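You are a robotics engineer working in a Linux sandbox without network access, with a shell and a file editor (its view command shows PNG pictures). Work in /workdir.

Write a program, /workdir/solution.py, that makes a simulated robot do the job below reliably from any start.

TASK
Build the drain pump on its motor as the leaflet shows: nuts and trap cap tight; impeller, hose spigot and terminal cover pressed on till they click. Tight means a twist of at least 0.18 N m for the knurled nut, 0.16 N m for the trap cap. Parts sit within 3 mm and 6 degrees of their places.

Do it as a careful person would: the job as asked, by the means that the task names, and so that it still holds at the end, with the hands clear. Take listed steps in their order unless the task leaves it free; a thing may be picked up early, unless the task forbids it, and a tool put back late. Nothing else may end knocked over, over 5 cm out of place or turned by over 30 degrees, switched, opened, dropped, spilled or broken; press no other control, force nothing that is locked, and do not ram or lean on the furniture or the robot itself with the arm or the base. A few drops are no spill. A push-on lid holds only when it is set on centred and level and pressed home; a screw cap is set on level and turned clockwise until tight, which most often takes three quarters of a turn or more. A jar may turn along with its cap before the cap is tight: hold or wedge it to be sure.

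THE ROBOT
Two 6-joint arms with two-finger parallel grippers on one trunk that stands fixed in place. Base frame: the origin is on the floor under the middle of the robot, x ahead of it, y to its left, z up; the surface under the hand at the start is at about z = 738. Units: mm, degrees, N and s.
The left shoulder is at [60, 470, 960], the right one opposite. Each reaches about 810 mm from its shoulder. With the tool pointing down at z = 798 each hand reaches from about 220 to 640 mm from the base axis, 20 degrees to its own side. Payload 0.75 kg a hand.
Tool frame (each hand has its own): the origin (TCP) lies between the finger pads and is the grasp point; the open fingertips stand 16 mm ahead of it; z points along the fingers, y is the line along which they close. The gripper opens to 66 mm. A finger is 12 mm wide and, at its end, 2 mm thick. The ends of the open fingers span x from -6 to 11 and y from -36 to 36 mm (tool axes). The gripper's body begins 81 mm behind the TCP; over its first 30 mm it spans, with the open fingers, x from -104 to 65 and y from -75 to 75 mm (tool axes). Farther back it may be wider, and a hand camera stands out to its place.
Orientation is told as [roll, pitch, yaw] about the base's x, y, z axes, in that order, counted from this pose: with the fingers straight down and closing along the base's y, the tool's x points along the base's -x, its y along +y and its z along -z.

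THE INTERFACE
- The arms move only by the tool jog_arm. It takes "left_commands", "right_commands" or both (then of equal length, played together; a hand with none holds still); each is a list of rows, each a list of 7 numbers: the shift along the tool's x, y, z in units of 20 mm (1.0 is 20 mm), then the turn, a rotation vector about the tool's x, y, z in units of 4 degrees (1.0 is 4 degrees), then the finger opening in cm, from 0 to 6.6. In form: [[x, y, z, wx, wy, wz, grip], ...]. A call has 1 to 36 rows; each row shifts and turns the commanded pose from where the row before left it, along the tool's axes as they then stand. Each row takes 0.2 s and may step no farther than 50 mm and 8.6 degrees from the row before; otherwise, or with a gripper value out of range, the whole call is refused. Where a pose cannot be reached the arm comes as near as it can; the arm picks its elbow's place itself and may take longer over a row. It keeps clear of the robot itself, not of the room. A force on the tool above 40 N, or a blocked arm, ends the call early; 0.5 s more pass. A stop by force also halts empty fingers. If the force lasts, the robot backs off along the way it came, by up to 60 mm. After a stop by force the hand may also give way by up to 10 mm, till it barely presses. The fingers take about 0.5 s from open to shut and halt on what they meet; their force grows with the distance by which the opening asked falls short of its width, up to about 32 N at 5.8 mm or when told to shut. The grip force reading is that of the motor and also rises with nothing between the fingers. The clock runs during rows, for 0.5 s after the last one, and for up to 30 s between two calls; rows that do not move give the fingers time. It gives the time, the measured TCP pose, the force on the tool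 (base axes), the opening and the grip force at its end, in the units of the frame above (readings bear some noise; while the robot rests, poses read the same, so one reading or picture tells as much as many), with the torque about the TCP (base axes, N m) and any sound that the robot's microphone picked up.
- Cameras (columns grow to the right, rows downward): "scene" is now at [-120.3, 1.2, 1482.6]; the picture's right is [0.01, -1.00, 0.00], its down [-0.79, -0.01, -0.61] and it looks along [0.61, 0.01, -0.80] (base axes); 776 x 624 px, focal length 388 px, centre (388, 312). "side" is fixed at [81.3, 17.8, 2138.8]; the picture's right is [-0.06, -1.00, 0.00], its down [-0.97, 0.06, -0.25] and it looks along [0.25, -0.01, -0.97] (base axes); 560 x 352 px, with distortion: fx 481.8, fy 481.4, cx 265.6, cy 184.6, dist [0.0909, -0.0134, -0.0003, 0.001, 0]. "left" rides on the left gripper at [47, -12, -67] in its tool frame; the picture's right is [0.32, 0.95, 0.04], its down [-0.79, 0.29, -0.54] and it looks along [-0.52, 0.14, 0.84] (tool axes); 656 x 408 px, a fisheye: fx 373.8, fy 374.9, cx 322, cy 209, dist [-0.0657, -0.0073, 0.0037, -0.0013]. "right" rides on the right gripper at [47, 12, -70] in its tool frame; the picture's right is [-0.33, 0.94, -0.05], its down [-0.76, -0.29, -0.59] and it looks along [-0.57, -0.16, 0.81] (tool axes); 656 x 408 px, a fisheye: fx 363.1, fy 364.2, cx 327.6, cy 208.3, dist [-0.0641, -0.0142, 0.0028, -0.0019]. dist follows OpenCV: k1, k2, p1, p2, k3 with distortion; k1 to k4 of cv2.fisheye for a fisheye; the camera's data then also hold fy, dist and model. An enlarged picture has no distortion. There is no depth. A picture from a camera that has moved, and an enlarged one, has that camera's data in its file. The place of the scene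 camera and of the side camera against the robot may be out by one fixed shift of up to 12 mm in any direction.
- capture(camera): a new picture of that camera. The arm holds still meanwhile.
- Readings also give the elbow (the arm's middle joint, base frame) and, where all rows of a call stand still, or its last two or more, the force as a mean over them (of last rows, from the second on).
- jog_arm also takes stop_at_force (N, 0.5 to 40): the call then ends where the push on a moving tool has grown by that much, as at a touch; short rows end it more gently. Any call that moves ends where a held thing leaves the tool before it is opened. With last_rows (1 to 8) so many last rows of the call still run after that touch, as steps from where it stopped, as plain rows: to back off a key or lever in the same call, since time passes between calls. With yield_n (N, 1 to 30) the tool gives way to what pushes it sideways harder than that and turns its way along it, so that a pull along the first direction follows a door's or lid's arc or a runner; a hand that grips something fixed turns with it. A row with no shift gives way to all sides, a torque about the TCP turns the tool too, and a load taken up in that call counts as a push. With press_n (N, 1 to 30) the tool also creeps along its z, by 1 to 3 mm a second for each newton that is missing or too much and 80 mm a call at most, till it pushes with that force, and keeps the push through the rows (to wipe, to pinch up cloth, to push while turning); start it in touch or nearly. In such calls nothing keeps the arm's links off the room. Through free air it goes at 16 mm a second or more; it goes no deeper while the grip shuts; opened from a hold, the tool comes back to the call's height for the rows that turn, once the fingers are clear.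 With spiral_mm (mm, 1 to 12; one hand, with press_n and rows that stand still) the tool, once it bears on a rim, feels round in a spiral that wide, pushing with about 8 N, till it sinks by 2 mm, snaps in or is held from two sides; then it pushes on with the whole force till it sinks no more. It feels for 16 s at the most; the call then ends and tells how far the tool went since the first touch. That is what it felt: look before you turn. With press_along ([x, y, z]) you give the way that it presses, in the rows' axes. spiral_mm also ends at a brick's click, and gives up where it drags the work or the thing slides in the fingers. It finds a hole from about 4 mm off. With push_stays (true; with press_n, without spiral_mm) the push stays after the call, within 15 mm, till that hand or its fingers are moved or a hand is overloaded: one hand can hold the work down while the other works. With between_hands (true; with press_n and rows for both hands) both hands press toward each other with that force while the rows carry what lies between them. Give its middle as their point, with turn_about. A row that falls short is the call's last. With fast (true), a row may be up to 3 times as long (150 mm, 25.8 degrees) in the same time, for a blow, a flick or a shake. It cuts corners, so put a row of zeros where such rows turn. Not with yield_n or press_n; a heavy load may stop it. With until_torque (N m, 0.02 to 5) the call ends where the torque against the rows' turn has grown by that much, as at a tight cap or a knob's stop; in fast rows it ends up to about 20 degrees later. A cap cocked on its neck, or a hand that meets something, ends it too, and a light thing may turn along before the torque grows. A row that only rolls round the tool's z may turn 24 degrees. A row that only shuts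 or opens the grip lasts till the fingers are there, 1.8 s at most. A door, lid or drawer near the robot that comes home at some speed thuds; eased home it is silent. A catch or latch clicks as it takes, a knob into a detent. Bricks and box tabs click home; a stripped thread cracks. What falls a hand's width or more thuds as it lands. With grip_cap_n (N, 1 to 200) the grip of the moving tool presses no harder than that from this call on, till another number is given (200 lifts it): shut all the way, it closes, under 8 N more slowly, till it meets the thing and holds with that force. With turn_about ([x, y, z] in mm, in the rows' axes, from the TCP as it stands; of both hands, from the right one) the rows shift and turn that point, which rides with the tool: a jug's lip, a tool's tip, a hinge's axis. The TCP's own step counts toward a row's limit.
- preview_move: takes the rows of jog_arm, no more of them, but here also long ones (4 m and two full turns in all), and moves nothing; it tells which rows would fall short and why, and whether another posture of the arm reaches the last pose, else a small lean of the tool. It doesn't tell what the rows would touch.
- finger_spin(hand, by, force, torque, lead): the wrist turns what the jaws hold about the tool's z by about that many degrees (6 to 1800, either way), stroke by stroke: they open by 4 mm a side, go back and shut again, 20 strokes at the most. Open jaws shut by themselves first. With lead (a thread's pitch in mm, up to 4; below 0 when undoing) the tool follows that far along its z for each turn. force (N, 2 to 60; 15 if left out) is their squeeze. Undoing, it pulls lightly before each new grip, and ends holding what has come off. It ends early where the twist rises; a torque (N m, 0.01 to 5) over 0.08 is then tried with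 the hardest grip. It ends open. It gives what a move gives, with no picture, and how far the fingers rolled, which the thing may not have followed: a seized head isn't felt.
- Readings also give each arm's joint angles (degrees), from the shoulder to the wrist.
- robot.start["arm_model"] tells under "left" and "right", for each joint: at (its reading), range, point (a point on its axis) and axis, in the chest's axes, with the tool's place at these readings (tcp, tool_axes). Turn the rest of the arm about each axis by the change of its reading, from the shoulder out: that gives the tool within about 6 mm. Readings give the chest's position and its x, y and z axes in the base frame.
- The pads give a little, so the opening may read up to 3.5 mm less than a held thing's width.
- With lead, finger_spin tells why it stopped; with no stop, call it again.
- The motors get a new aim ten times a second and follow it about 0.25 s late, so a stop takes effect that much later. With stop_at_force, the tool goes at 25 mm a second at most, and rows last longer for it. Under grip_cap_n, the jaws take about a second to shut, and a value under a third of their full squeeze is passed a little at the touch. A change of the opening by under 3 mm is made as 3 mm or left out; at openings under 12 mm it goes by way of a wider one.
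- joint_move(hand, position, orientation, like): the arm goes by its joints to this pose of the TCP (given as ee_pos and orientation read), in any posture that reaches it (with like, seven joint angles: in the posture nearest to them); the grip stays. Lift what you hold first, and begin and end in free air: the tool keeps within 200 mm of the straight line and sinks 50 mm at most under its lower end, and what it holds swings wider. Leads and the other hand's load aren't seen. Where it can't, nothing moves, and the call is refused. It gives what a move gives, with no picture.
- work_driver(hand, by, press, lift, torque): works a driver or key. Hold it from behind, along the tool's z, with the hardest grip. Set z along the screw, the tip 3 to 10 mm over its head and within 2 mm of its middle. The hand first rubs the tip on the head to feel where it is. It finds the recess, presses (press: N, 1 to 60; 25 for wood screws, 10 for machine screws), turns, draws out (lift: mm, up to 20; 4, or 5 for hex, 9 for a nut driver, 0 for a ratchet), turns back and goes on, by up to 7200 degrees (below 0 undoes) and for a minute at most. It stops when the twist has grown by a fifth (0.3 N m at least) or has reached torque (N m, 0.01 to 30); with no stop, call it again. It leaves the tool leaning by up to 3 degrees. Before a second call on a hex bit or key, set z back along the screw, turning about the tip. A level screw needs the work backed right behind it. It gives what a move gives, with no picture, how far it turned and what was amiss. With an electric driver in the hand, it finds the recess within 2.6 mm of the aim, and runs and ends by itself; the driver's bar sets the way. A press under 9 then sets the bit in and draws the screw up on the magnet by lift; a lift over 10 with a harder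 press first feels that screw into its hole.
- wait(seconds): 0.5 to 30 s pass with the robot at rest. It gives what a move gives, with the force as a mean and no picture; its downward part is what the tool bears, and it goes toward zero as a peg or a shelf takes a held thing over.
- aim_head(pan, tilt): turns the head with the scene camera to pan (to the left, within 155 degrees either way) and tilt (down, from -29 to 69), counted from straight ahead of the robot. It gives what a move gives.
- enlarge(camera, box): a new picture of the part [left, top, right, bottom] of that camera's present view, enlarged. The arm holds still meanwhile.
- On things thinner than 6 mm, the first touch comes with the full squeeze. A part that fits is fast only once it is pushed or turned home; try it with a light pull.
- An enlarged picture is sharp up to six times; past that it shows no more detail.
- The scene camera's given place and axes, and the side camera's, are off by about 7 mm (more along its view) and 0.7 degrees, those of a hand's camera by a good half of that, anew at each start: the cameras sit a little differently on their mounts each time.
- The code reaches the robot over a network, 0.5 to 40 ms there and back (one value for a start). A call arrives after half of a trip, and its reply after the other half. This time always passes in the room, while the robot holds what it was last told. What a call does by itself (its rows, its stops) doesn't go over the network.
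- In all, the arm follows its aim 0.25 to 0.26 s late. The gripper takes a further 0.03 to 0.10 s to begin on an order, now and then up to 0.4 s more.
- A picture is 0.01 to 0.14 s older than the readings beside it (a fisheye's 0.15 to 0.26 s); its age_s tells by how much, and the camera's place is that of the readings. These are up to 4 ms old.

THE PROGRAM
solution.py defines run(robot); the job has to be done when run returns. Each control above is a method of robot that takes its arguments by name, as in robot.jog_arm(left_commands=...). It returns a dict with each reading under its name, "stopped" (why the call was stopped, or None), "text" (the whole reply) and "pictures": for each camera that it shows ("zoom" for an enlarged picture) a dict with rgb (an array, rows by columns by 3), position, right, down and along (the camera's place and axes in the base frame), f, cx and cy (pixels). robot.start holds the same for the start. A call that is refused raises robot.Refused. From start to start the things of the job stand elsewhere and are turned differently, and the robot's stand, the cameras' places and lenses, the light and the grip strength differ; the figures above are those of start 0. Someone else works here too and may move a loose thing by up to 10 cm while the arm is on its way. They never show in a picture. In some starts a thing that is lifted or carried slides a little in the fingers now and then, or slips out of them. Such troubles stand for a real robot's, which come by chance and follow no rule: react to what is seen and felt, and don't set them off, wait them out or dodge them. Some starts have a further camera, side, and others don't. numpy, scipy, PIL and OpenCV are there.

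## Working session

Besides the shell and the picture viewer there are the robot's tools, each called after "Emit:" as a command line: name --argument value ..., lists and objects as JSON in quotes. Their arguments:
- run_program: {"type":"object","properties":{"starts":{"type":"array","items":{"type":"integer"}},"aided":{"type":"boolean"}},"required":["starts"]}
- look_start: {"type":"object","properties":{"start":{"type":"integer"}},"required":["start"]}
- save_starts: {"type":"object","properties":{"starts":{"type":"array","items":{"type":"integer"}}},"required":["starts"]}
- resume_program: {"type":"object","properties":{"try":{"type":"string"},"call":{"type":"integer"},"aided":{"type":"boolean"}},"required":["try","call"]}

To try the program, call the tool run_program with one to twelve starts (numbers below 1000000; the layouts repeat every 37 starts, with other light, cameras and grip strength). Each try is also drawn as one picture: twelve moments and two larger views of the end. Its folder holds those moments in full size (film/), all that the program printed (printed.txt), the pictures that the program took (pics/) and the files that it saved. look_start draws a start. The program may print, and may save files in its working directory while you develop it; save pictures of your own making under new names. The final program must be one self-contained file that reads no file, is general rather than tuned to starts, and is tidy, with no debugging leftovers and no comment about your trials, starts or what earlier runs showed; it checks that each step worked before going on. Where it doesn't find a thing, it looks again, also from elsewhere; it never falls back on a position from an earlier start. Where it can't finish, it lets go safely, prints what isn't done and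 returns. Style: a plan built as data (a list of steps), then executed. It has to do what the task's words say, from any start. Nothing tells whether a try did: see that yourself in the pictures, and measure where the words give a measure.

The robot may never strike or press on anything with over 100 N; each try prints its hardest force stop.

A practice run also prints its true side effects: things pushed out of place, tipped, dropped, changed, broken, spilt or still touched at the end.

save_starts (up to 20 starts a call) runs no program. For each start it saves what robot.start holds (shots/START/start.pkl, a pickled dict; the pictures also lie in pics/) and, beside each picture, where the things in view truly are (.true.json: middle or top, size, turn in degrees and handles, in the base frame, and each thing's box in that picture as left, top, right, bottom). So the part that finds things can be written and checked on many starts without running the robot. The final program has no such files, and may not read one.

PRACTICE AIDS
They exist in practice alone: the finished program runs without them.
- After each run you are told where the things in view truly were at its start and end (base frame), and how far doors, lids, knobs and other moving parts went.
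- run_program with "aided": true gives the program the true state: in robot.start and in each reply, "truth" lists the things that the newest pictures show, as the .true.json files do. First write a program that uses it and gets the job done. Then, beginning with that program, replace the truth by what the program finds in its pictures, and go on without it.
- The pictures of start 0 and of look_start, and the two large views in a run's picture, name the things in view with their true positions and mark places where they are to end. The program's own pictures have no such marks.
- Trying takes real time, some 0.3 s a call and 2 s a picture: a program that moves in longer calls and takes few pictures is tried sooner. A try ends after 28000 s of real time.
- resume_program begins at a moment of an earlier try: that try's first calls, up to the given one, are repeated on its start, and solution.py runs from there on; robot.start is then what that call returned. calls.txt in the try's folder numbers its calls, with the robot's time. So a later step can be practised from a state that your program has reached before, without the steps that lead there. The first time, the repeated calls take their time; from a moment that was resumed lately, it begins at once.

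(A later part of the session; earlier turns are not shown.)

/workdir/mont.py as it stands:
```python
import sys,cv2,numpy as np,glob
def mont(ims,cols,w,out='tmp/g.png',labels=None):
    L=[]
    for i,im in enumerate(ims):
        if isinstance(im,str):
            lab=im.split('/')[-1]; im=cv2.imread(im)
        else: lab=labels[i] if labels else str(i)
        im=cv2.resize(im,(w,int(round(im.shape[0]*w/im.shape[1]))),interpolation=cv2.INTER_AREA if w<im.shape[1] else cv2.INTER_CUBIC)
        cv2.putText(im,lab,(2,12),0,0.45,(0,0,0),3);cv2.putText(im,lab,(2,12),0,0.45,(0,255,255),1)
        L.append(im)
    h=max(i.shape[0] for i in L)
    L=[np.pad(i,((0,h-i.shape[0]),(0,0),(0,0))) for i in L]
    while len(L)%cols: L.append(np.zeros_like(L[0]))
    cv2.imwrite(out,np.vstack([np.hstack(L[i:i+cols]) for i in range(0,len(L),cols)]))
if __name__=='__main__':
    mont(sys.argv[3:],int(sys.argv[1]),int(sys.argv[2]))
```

View /workdir/tmp/g.png

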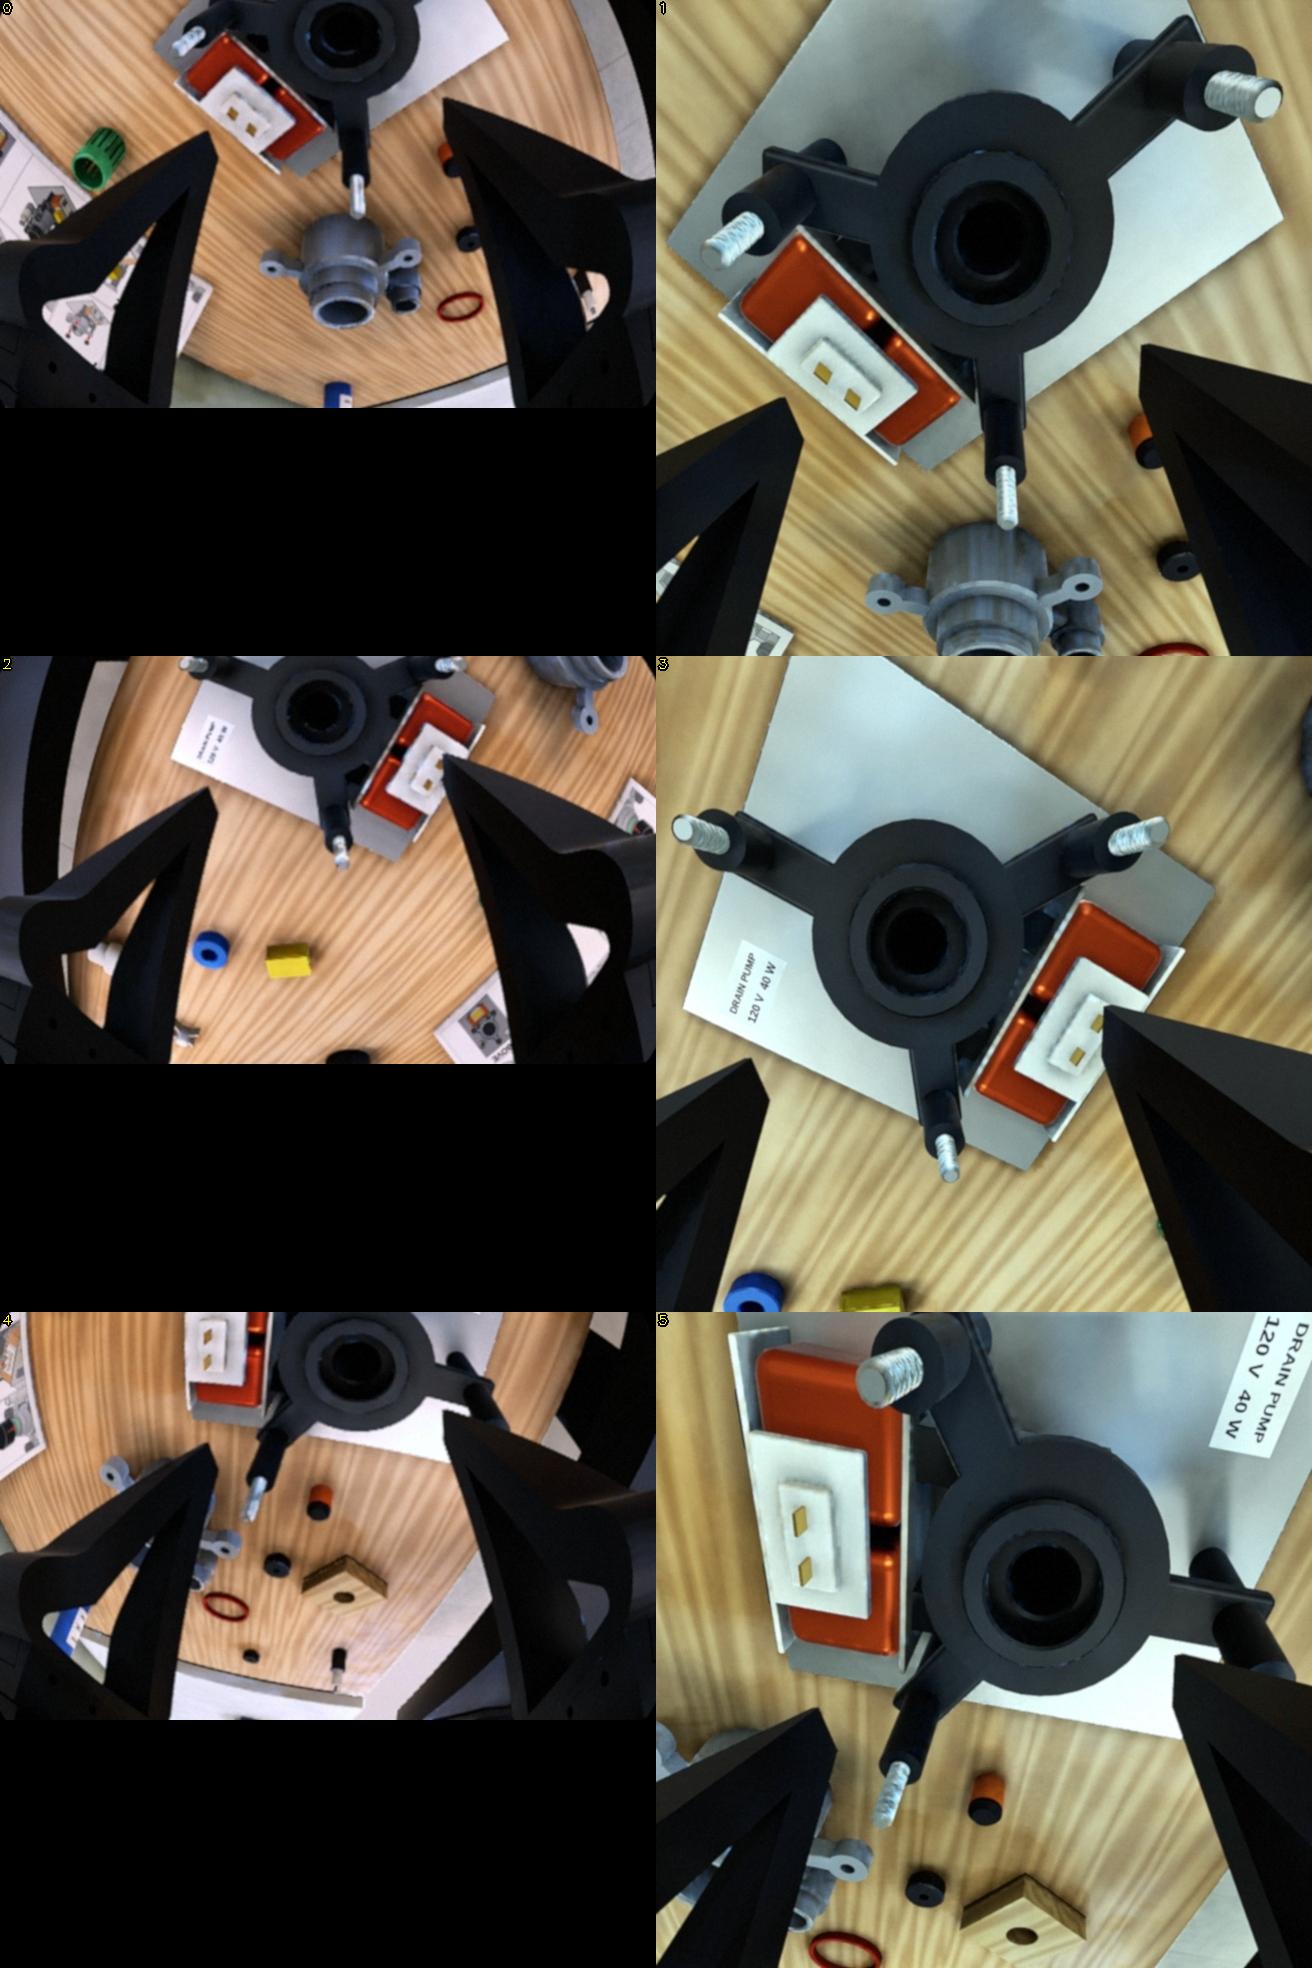

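View /workdir/tmp/h.png

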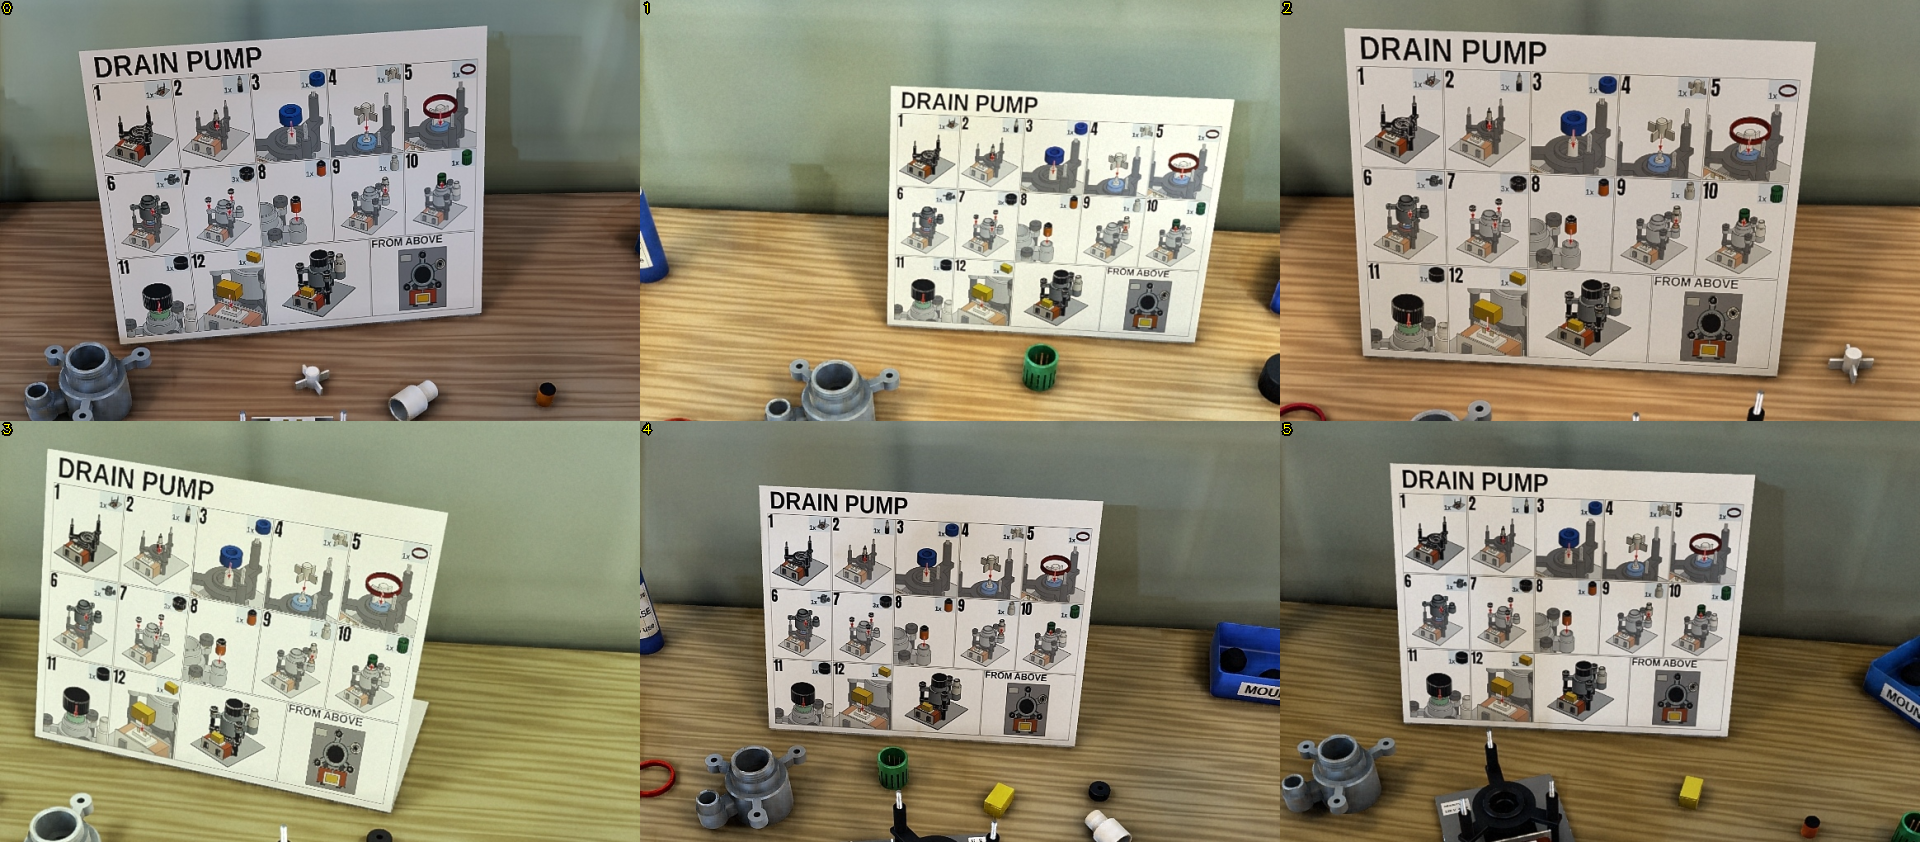

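```bash
cd /workdir && mkdir -p src && cat > dev.py <<'E'
import pickle,cv2,numpy as np,glob
from mont import mont
np.set_printoptions(precision=2,suppress=True,linewidth=170)
def load(s,run='004'):
    D=pickle.load(open(f'runs/{run}_start{s}/data.pkl','rb'))
    for d in D:
        if 'pic' in d: d['pic']['rgb']=cv2.imdecode(d['pic']['rgb'],1)
    return D
def bgr(p,g=1): 
    im=(p['rgb'] if isinstance(p,dict) else p)[:,:,::-1].copy()
    return (255*(im/255.)**g).astype(np.uint8) if g!=1 else im
def tru(T,n): return [t for t in T if t['name']==n][0]
def pproj(c,P):
    d=np.array(P)-c['position']; return np.stack([c['cx']+c['f']*d@c['right']/(d@c['along']),c['cy']+c['f']*d@c['down']/(d@c['along'])],-1)
E
python3 - <<'E'
from dev import *
ims=[]
for s,n,w in ((3,'pump motor',135),(4,'pump motor',125),(5,'pump motor',135),(2,'pump housing',95),(3,'pump housing',95),(9,'pump housing',85)):
    D=load(s); d=[d for d in D if d['tag']==n][0]; t=tru(D[0]['truth'],n); p=d['pic']
    u,v=pproj(p,t['centre']); r=int(w*p['f']/((np.array(t['centre'])-p['position'])@p['along']))
    ims.append(cv2.getRectSubPix(bgr(p,0.6),(2*r,int(1.6*r)),(float(u),float(v)+10)))
mont(ims,3,600)
E
```

```text
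(no output)
```

View /workdir/tmp/g.png

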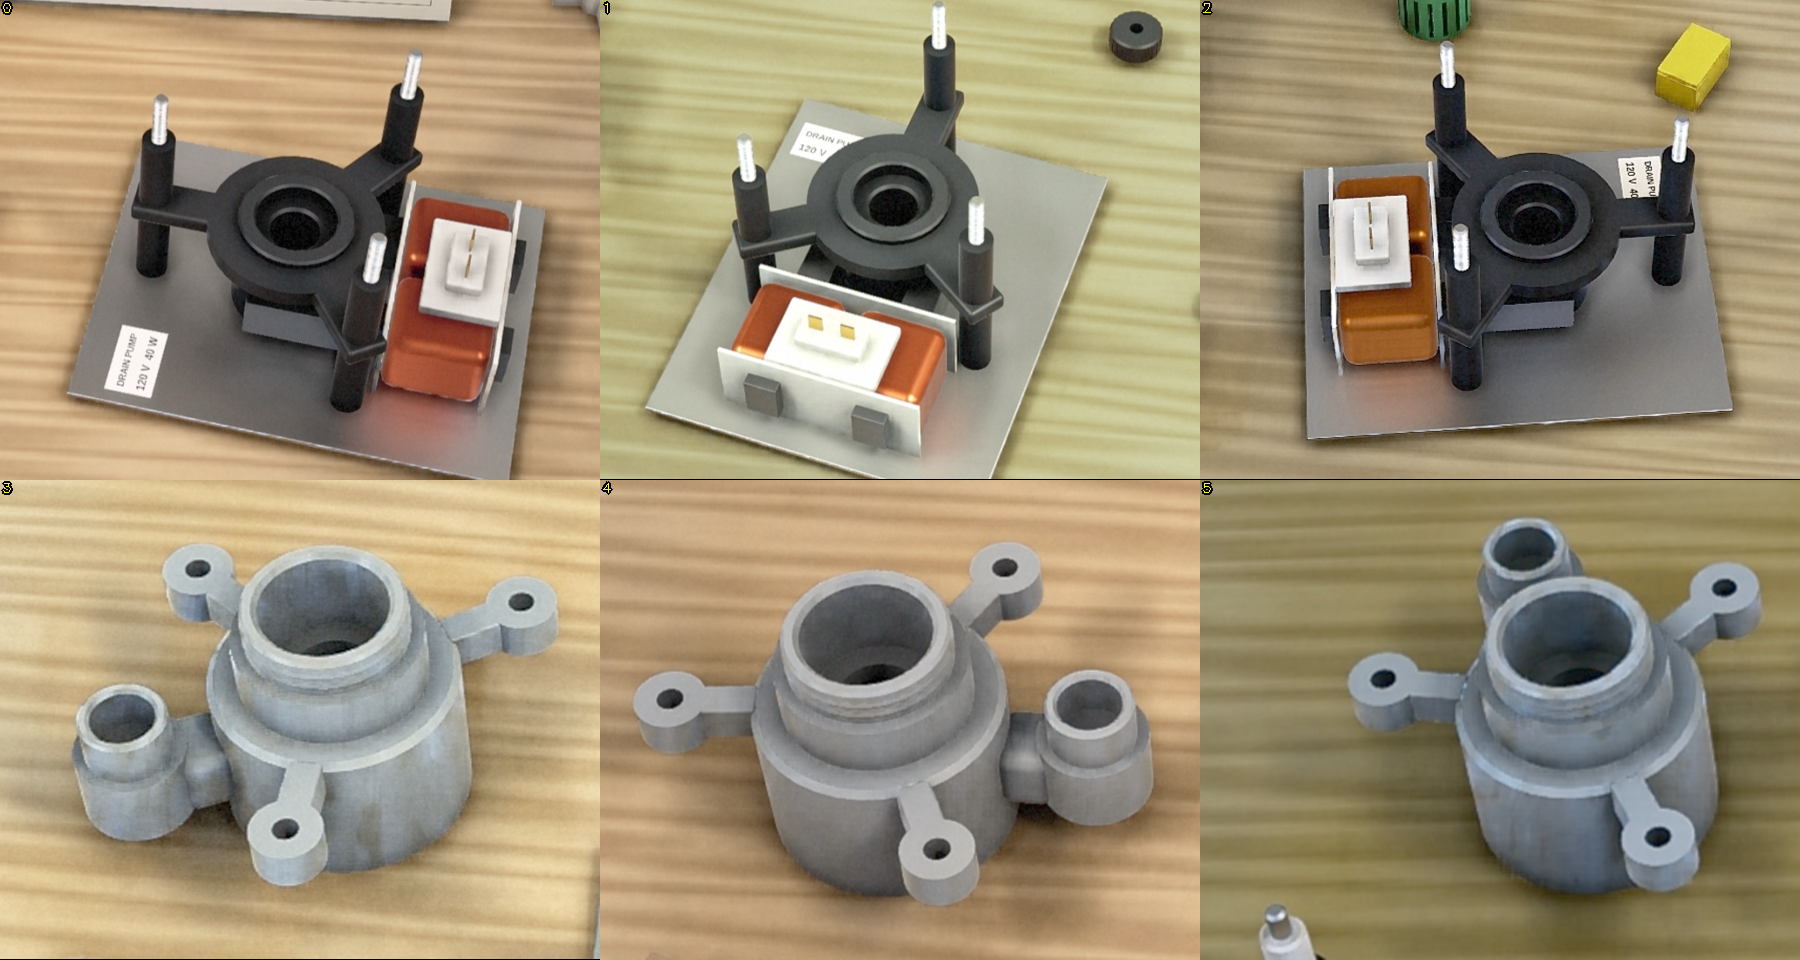

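```bash
cd /workdir && cat > src/a_geom.py <<'E'
import itertools
import math
from collections import namedtuple

import cv2
import numpy as np
from scipy.spatial.transform import Rotation

cv2.setNumThreads(1)
DEG = math.pi / 180
X, Y, Z = np.eye(3)


# ---------------------------------------------------------------- poses (4 x 4, mm)

def rot(vector):
    return cv2.Rodrigues(np.asarray(vector, float))[0]


def rotvec(matrix):
    return Rotation.from_matrix(matrix[:3, :3]).as_rotvec()


def pose(position=(0, 0, 0), rotation=None):
    result = np.eye(4)
    result[:3, 3] = position
    if rotation is not None:
        result[:3, :3] = rotation
    return result


def inv(t):
    return pose(-t[:3, :3].T @ t[:3, 3], t[:3, :3].T)


def apply(t, points):
    return np.asarray(points, float) @ t[:3, :3].T + t[:3, 3]


def unit(vector):
    return vector / (np.linalg.norm(vector, axis=-1, keepdims=True) + 1e-12)


def norm(vector):
    return float(np.linalg.norm(vector))


def wrap(angle, period=2 * math.pi):
    return (angle + period / 2) % period - period / 2


def heading(vector):
    return math.atan2(vector[1], vector[0])


def toward(angle):
    return np.array([math.cos(angle), math.sin(angle), 0.0])


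def shifted(t, shift):
    return pose(t[:3, 3] + shift, t[:3, :3])


def turned(t, vector, about):
    """The pose after a turn (rotation vector, base axes) about a point."""
    r = rot(vector)
    return pose(about + r @ (t[:3, 3] - about), r @ t[:3, :3])


def twist(step):
    """Pose from three shifts and a rotation vector."""
    return pose(step[:3], rot(step[3:]))


def untwist(t):
    return np.r_[t[:3, 3], rotvec(t)]


def upright(position, yaw=0.0):
    return pose(position, rot(Z * yaw))


def turn_between(a, b):
    """Rotation vector of the least turn that takes direction a to direction b."""
    axis = np.cross(a, b)
    return unit(axis) * math.atan2(norm(axis), a @ b)
E
python3 - <<'E'
from dev import *
exec(open('src/a_geom.py').read())
from scipy.optimize import least_squares
def fk(q,S,p):
    R=rot(Z*q[0])@rot(Y*q[1]); e=S+R@[p[0],0,p[1]]; R=R@rot(Y*(q[2]-90*DEG)); w=e+R@[p[2],0,0]
    R=R@rot(X*q[3])@rot(Y*q[4])@rot(X*q[5]); return pose(w+R@[p[3],p[7],p[8]],R@np.array([[0,0,1],[0,1,0],[-1,0,0]]))
for s in (1,2,4):
  D=load(s)
  for h,sg in(('right',1),('left',-1)):
    L=[d['rd'] for d in D if d['tag']==h]
    def f(p):
        o=[]
        for r in L:
            q=np.delete(r[h+'_joint angles'],2)*DEG*[sg,1,1,sg,1,sg]
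            T=fk(q,np.array([60,-sg*470,960.])+p[4:7],p)
            R=Rotation.from_euler('xyz',r[h+'_orientation'],degrees=True).as_matrix()@np.diag([-1,1,-1])
            o+=list(T[:3,3]-r[h+'_ee_pos'])+list(rotvec(T[:3,:3]@R.T)/DEG)
        return np.array(o)
    p0=np.array([59.55,300,300,199.8,0,0,0,0,0]); e=f(p0).reshape(-1,6)
    print(s,h,e.mean(0),e.std(0),L[0]['chest position'],L[0]['chest axes'][0])
print([r['left_joint angles'] for r in L])
E
cat > solution.py <<'E'
import numpy as np
def run(robot):
    m=[t for t in robot.start['truth'] if t['name']=='pump motor'][0]; M=np.array(m['centre'])
    robot.joint_move(hand='left', position=[280,500,1060], orientation=[0,0,0])
    robot.joint_move(hand='right', position=[M[0]-15,M[1],M[2]+120], orientation=[0,0,90])
    robot.jog_arm(right_commands=[[0,0,0,0,0,0,0]])
    def sh(r): print(r['right_ee_pos'],r['right_wrist_force'],r['stopped'])
    sh(robot.jog_arm(right_commands=[[0,0,0.5,0,0,0,0]]*12))
    robot.enlarge(camera='right',box=[150,50,500,270])
    for i in range(12): sh(robot.jog_arm(right_commands=[[-0.1,0.15,0,0,0,0,0]]))
    robot.enlarge(camera='right',box=[150,50,500,270])
    for i in range(6): sh(robot.jog_arm(right_commands=[[-0.1,0.15,0,0,0,0,0]]*2))
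    sh(robot.jog_arm(right_commands=[[0,0,-0.5,0,0,0,0]]*12))
E
```

```text
1 right [-0.05  0.04 -0.2  -0.01  0.    0.06] [0.29 0.13 0.29 0.05 0.05 0.04] [0.1, -0.1, 959.9] [1.0, 0.0, 0.0]
1 left [ 0.27  0.09  0.2  -0.01 -0.02 -0.03] [0.28 0.07 0.06 0.04 0.03 0.03] [0.1, -0.1, 959.9] [1.0, 0.0, 0.0]
2 right [-0.07 -0.14 -0.29 -0.05  0.03  0.05] [0.16 0.16 0.26 0.03 0.05 0.05] [-0.1, -0.1, 959.9] [1.0, 0.0, 0.0]
2 left [-0.27  0.04 -0.25  0.02  0.04 -0.06] [0.32 0.01 0.25 0.03 0.03 0.  ] [-0.1, -0.1, 959.9] [1.0, 0.0, 0.0]
4 right [-0.08  0.05 -0.11 -0.04 -0.03  0.01] [0.22 0.35 0.12 0.02 0.04 0.05] [0.2, 0.1, 960.1] [1.0, 0.0, 0.0]
4 left [-0.03  0.01 -0.06 -0.    0.02 -0.05] [0.42 0.26 0.23 0.06 0.04 0.05] [0.2, 0.1, 960.1] [1.0, 0.0, 0.0]
[[51.5, 45.7, 0.0, 40.4, -0.1, 94.7, -0.1], [55.4, 44.9, 0.0, 42.8, -7.5, 94.3, -26.7], [51.1, 51.0, 0.0, 39.0, -0.2, 91.0, -70.5], [50.2, 50.6, 0.0, 32.5, 0.0, 98.5, -61.9], [44.8, 43.8, 0.0, 56.0, 12.4, 79.8, -19.6], [51.6, 50.5, 0.0, 41.1, 0.1, 89.3, 29.8], [52.2, 53.6, 0.0, 31.6, 0.1, 95.9, 110.4], [45.8, 51.1, 0.0, 37.2, 11.6, 95.6, 46.0], [51.4, 51.1, 0.0, 41.5, 0.3, 90.6, 0.3], [47.0, 41.0, 0.0, 55.7, 7.7, 82.3, -5.5]]
```

Emit:
run_program --starts '[2]' --aided true

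```text
start 2: the program ran to its end; ended at 25 s after 25 calls; force stops 0; side effects: none; picture: runs/005_start2/film.png
truly, at the start (base frame, mm): pump motor middle [366.0, -43.0, 806.0], turned 87.0 degrees; magnet rotor middle [317.0, 391.0, 778.0], turned 15.0 degrees; shaft seal middle [345.0, -280.0, 752.0]; gasket ring middle [475.0, 308.0, 747.0]; pump housing middle [489.0, 125.0, 785.0], turned 82.0 degrees; check valve middle [366.0, 96.0, 758.0], turned -90.0 degrees; coin strainer middle [572.0, -119.0, 765.0], turned -45.0 degrees; impeller middle [342.0, -441.0, 755.0], turned 41.0 degrees; knurled nut middle [451.0, 443.0, 752.0], turned 34.0 degrees; knurled nut middle [403.0, 191.0, 752.0], turned 102.0 degrees; knurled nut middle [231.0, -289.0, 752.0], turned -34.0 degrees; hose spigot middle [244.0, -339.0, 761.0], turned -176.0 degrees; trap cap middle [558.0, -414.0, 759.0], turned 13.0 degrees; terminal cover middle [417.0, -258.0, 754.0], turned 31.0 degrees; rotor block middle [331.0, 216.0, 754.0], turned -129.0 degrees
truly, at the end (base frame, mm): pump motor middle [308.0, -6.0, 806.0], turned 83.0 degrees; magnet rotor middle [317.0, 391.0, 778.0], turned 15.0 degrees; shaft seal middle [345.0, -280.0, 752.0]; gasket ring middle [475.0, 308.0, 747.0]; pump housing middle [489.0, 125.0, 785.0], turned 82.0 degrees; check valve middle [366.0, 96.0, 758.0], turned -90.0 degrees; coin strainer middle [572.0, -119.0, 765.0], turned -45.0 degrees; impeller middle [342.0, -441.0, 755.0], turned 41.0 degrees; knurled nut middle [451.0, 443.0, 752.0], turned 34.0 degrees; knurled nut middle [403.0, 191.0, 752.0], turned 102.0 degrees; knurled nut middle [231.0, -289.0, 752.0], turned -34.0 degrees; hose spigot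 middle [244.0, -339.0, 761.0], turned -176.0 degrees; trap cap middle [558.0, -414.0, 759.0], turned 13.0 degrees; terminal cover middle [417.0, -258.0, 754.0], turned 31.0 degrees; rotor block middle [331.0, 216.0, 754.0], turned -129.0 degrees
[350.2, -44.1, 805.5] [3.1, 3.6, 7.0] None
[350.3, -44.2, 805.3] [1.1, -2.3, 8.7] None
[350.3, -44.3, 805.4] [2.2, -5.0, 9.7] None
[350.3, -44.4, 805.4] [3.9, -5.0, 12.6] None
[350.3, -44.4, 805.4] [1.4, -10.1, 12.4] None
[350.2, -44.4, 805.5] [-0.3, -18.0, 9.6] None
[350.2, -44.4, 805.6] [-0.2, -19.0, 10.7] None
[350.1, -44.4, 805.7] [1.6, -20.1, 10.6] None
[341.4, -38.7, 805.7] [-2.5, -15.8, 6.9] None
[340.2, -38.2, 805.8] [0.1, -18.1, 7.9] None
[340.0, -38.1, 805.8] [0.6, -21.6, 9.9] None
[337.5, -35.7, 806.1] [3.0, -19.3, 10.5] None
[335.1, -33.5, 806.4] [0.8, -21.1, 9.8] None
[327.7, -28.4, 806.6] [-1.2, -22.8, 7.7] None
[323.8, -25.4, 807.4] [-0.6, -22.2, 10.0] None
[320.4, -22.5, 807.6] [3.3, -22.9, 11.6] None
[314.4, -17.8, 808.3] [3.8, -19.4, 11.8] None
[310.0, -14.1, 809.5] [3.4, -21.7, 11.2] None
[306.4, -10.7, 810.1] [4.6, -21.4, 11.4] None
[278.1, 0.3, 896.8] [-0.3, -2.2, -6.7] None
```

```bash
cd /workdir
python3 - <<'E'
from dev import *
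import json
exec(open('src/a_geom.py').read())
c=json.load(open('runs/002_start0/pics/009_zoom.json')); c={k:np.array(v) for k,v in c.items()}
K=np.array([[c['f'],0,c['cx']],[0,c['f'],c['cy']],[0,0,1.]])
Rc=np.c_[c['right'],c['down'],c['along']]
from scipy.optimize import least_squares
uv=np.array([(173,156),(577,174),(589,576),(138,556)],float)
P=np.array([(75,-92.5,2),(-75,-92.5,2),(-75,92.5,2),(75,92.5,2)])
s=1.015
def M(p): return upright(p[:3],p[3])
r=least_squares(lambda p:(pproj(c,apply(M(p),P*s))-uv).ravel(),[507,-54,738,87*DEG]); print(r.x,r.fun)
Tm=M(r.x)
def ray(u,v):
    o=apply(inv(Tm),c['position'])/s; d=Tm[:3,:3].T@Rc@np.linalg.inv(K)@[u,v,1]; return o,d
def at(u,v,ax,val):
    o,d=ray(u,v); return o+d*(val-o[ax])/d[ax]
for n,q in (('stud',[(233,79),(536,91),(380,304)]),):
    for k in q: print(n,at(*k,2,115))
B=[at(*k,2,2) for k in [(232,302),(508,315),(363,520)]]; print(B)
for b,k in zip(B,[(233,135),(531,148),(376,358)]): print('posttop',at(*k,1,b[1]))
yc=np.mean(B,0)[1]; print(yc)
for k in [(264,288),(484,298),(304,280),(447,286),(325,281),(426,285),(341,297),(404,300)]: print(k,at(*k,1,yc))
for z in (50,56):
  print(z)
  for k in [(310,118),(445,124),(445,190),(307,184),(256,115),(501,125),(258,212),(497,221),(338,131),(418,134),(418,160),(336,156),(350,122),(407,125),(342,450),(395,452)]: print(k,at(*k,2,z))
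E
```

```text
[505.83 -49.96 746.85   1.53] [ 0.72  0.5  -1.1  -0.36  0.97  0.8  -0.64 -0.92]
stud [ 49.94 -17.37 115.  ]
stud [-47.83 -17.65 115.  ]
stud [  0.63  76.8  115.  ]
[array([ 49.43, -21.39,   2.  ]), array([-49.09, -21.05,   2.  ]), array([ 0.42, 73.42,  2.  ])]
posttop [ 49.87 -21.39  85.64]
posttop [-49.12 -21.05  85.79]
posttop [ 0.4  73.42 85.91]
10.326520568763423
(264, 288) [37.36 10.33 45.65]
(484, 298) [-36.78  10.33  45.53]
(304, 280) [24.   10.33 50.55]
(447, 286) [-23.97  10.33  50.71]
(325, 281) [16.94 10.33 50.52]
(426, 285) [-16.93  10.33  50.75]
(341, 297) [11.25 10.33 42.83]
(404, 300) [-10.04  10.33  42.73]
50
(310, 118) [ 24.65 -67.1   50.  ]
(445, 124) [-23.01 -66.93  50.  ]
(445, 190) [-23.15 -34.77  50.  ]
(307, 184) [ 24.57 -34.81  50.  ]
(256, 115) [ 43.78 -67.46  50.  ]
(501, 125) [-42.74 -67.61  50.  ]
(258, 212) [ 40.89 -20.54  50.  ]
(497, 221) [-40.99 -21.17  50.  ]
(338, 131) [ 14.58 -61.23  50.  ]
(418, 134) [-13.55 -61.41  50.  ]
(418, 160) [-13.69 -48.67  50.  ]
(336, 156) [ 14.93 -48.92  50.  ]
(350, 122) [ 10.48 -65.94  50.  ]
(407, 125) [ -9.63 -65.64  50.  ]
(342, 450) [ 9.24 82.   50.  ]
(395, 452) [-7.7  81.82 50.  ]
56
(310, 118) [ 24.63 -61.    56.  ]
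(445, 124) [-22.61 -60.84  56.  ]
(445, 190) [-22.75 -28.96  56.  ]
(307, 184) [ 24.55 -29.    56.  ]
(256, 115) [ 43.59 -61.36  56.  ]
(501, 125) [-42.16 -61.51  56.  ]
(258, 212) [ 40.73 -14.86  56.  ]
(497, 221) [-40.42 -15.48  56.  ]
(338, 131) [ 14.65 -55.18  56.  ]
(418, 134) [-13.23 -55.37  56.  ]
(418, 160) [-13.36 -42.74  56.  ]
(336, 156) [ 15.   -42.98  56.  ]
(350, 122) [ 10.59 -59.86  56.  ]
(407, 125) [ -9.35 -59.56  56.  ]
(342, 450) [ 9.36 86.77 56.  ]
(395, 452) [-7.43 86.59 56.  ]
```

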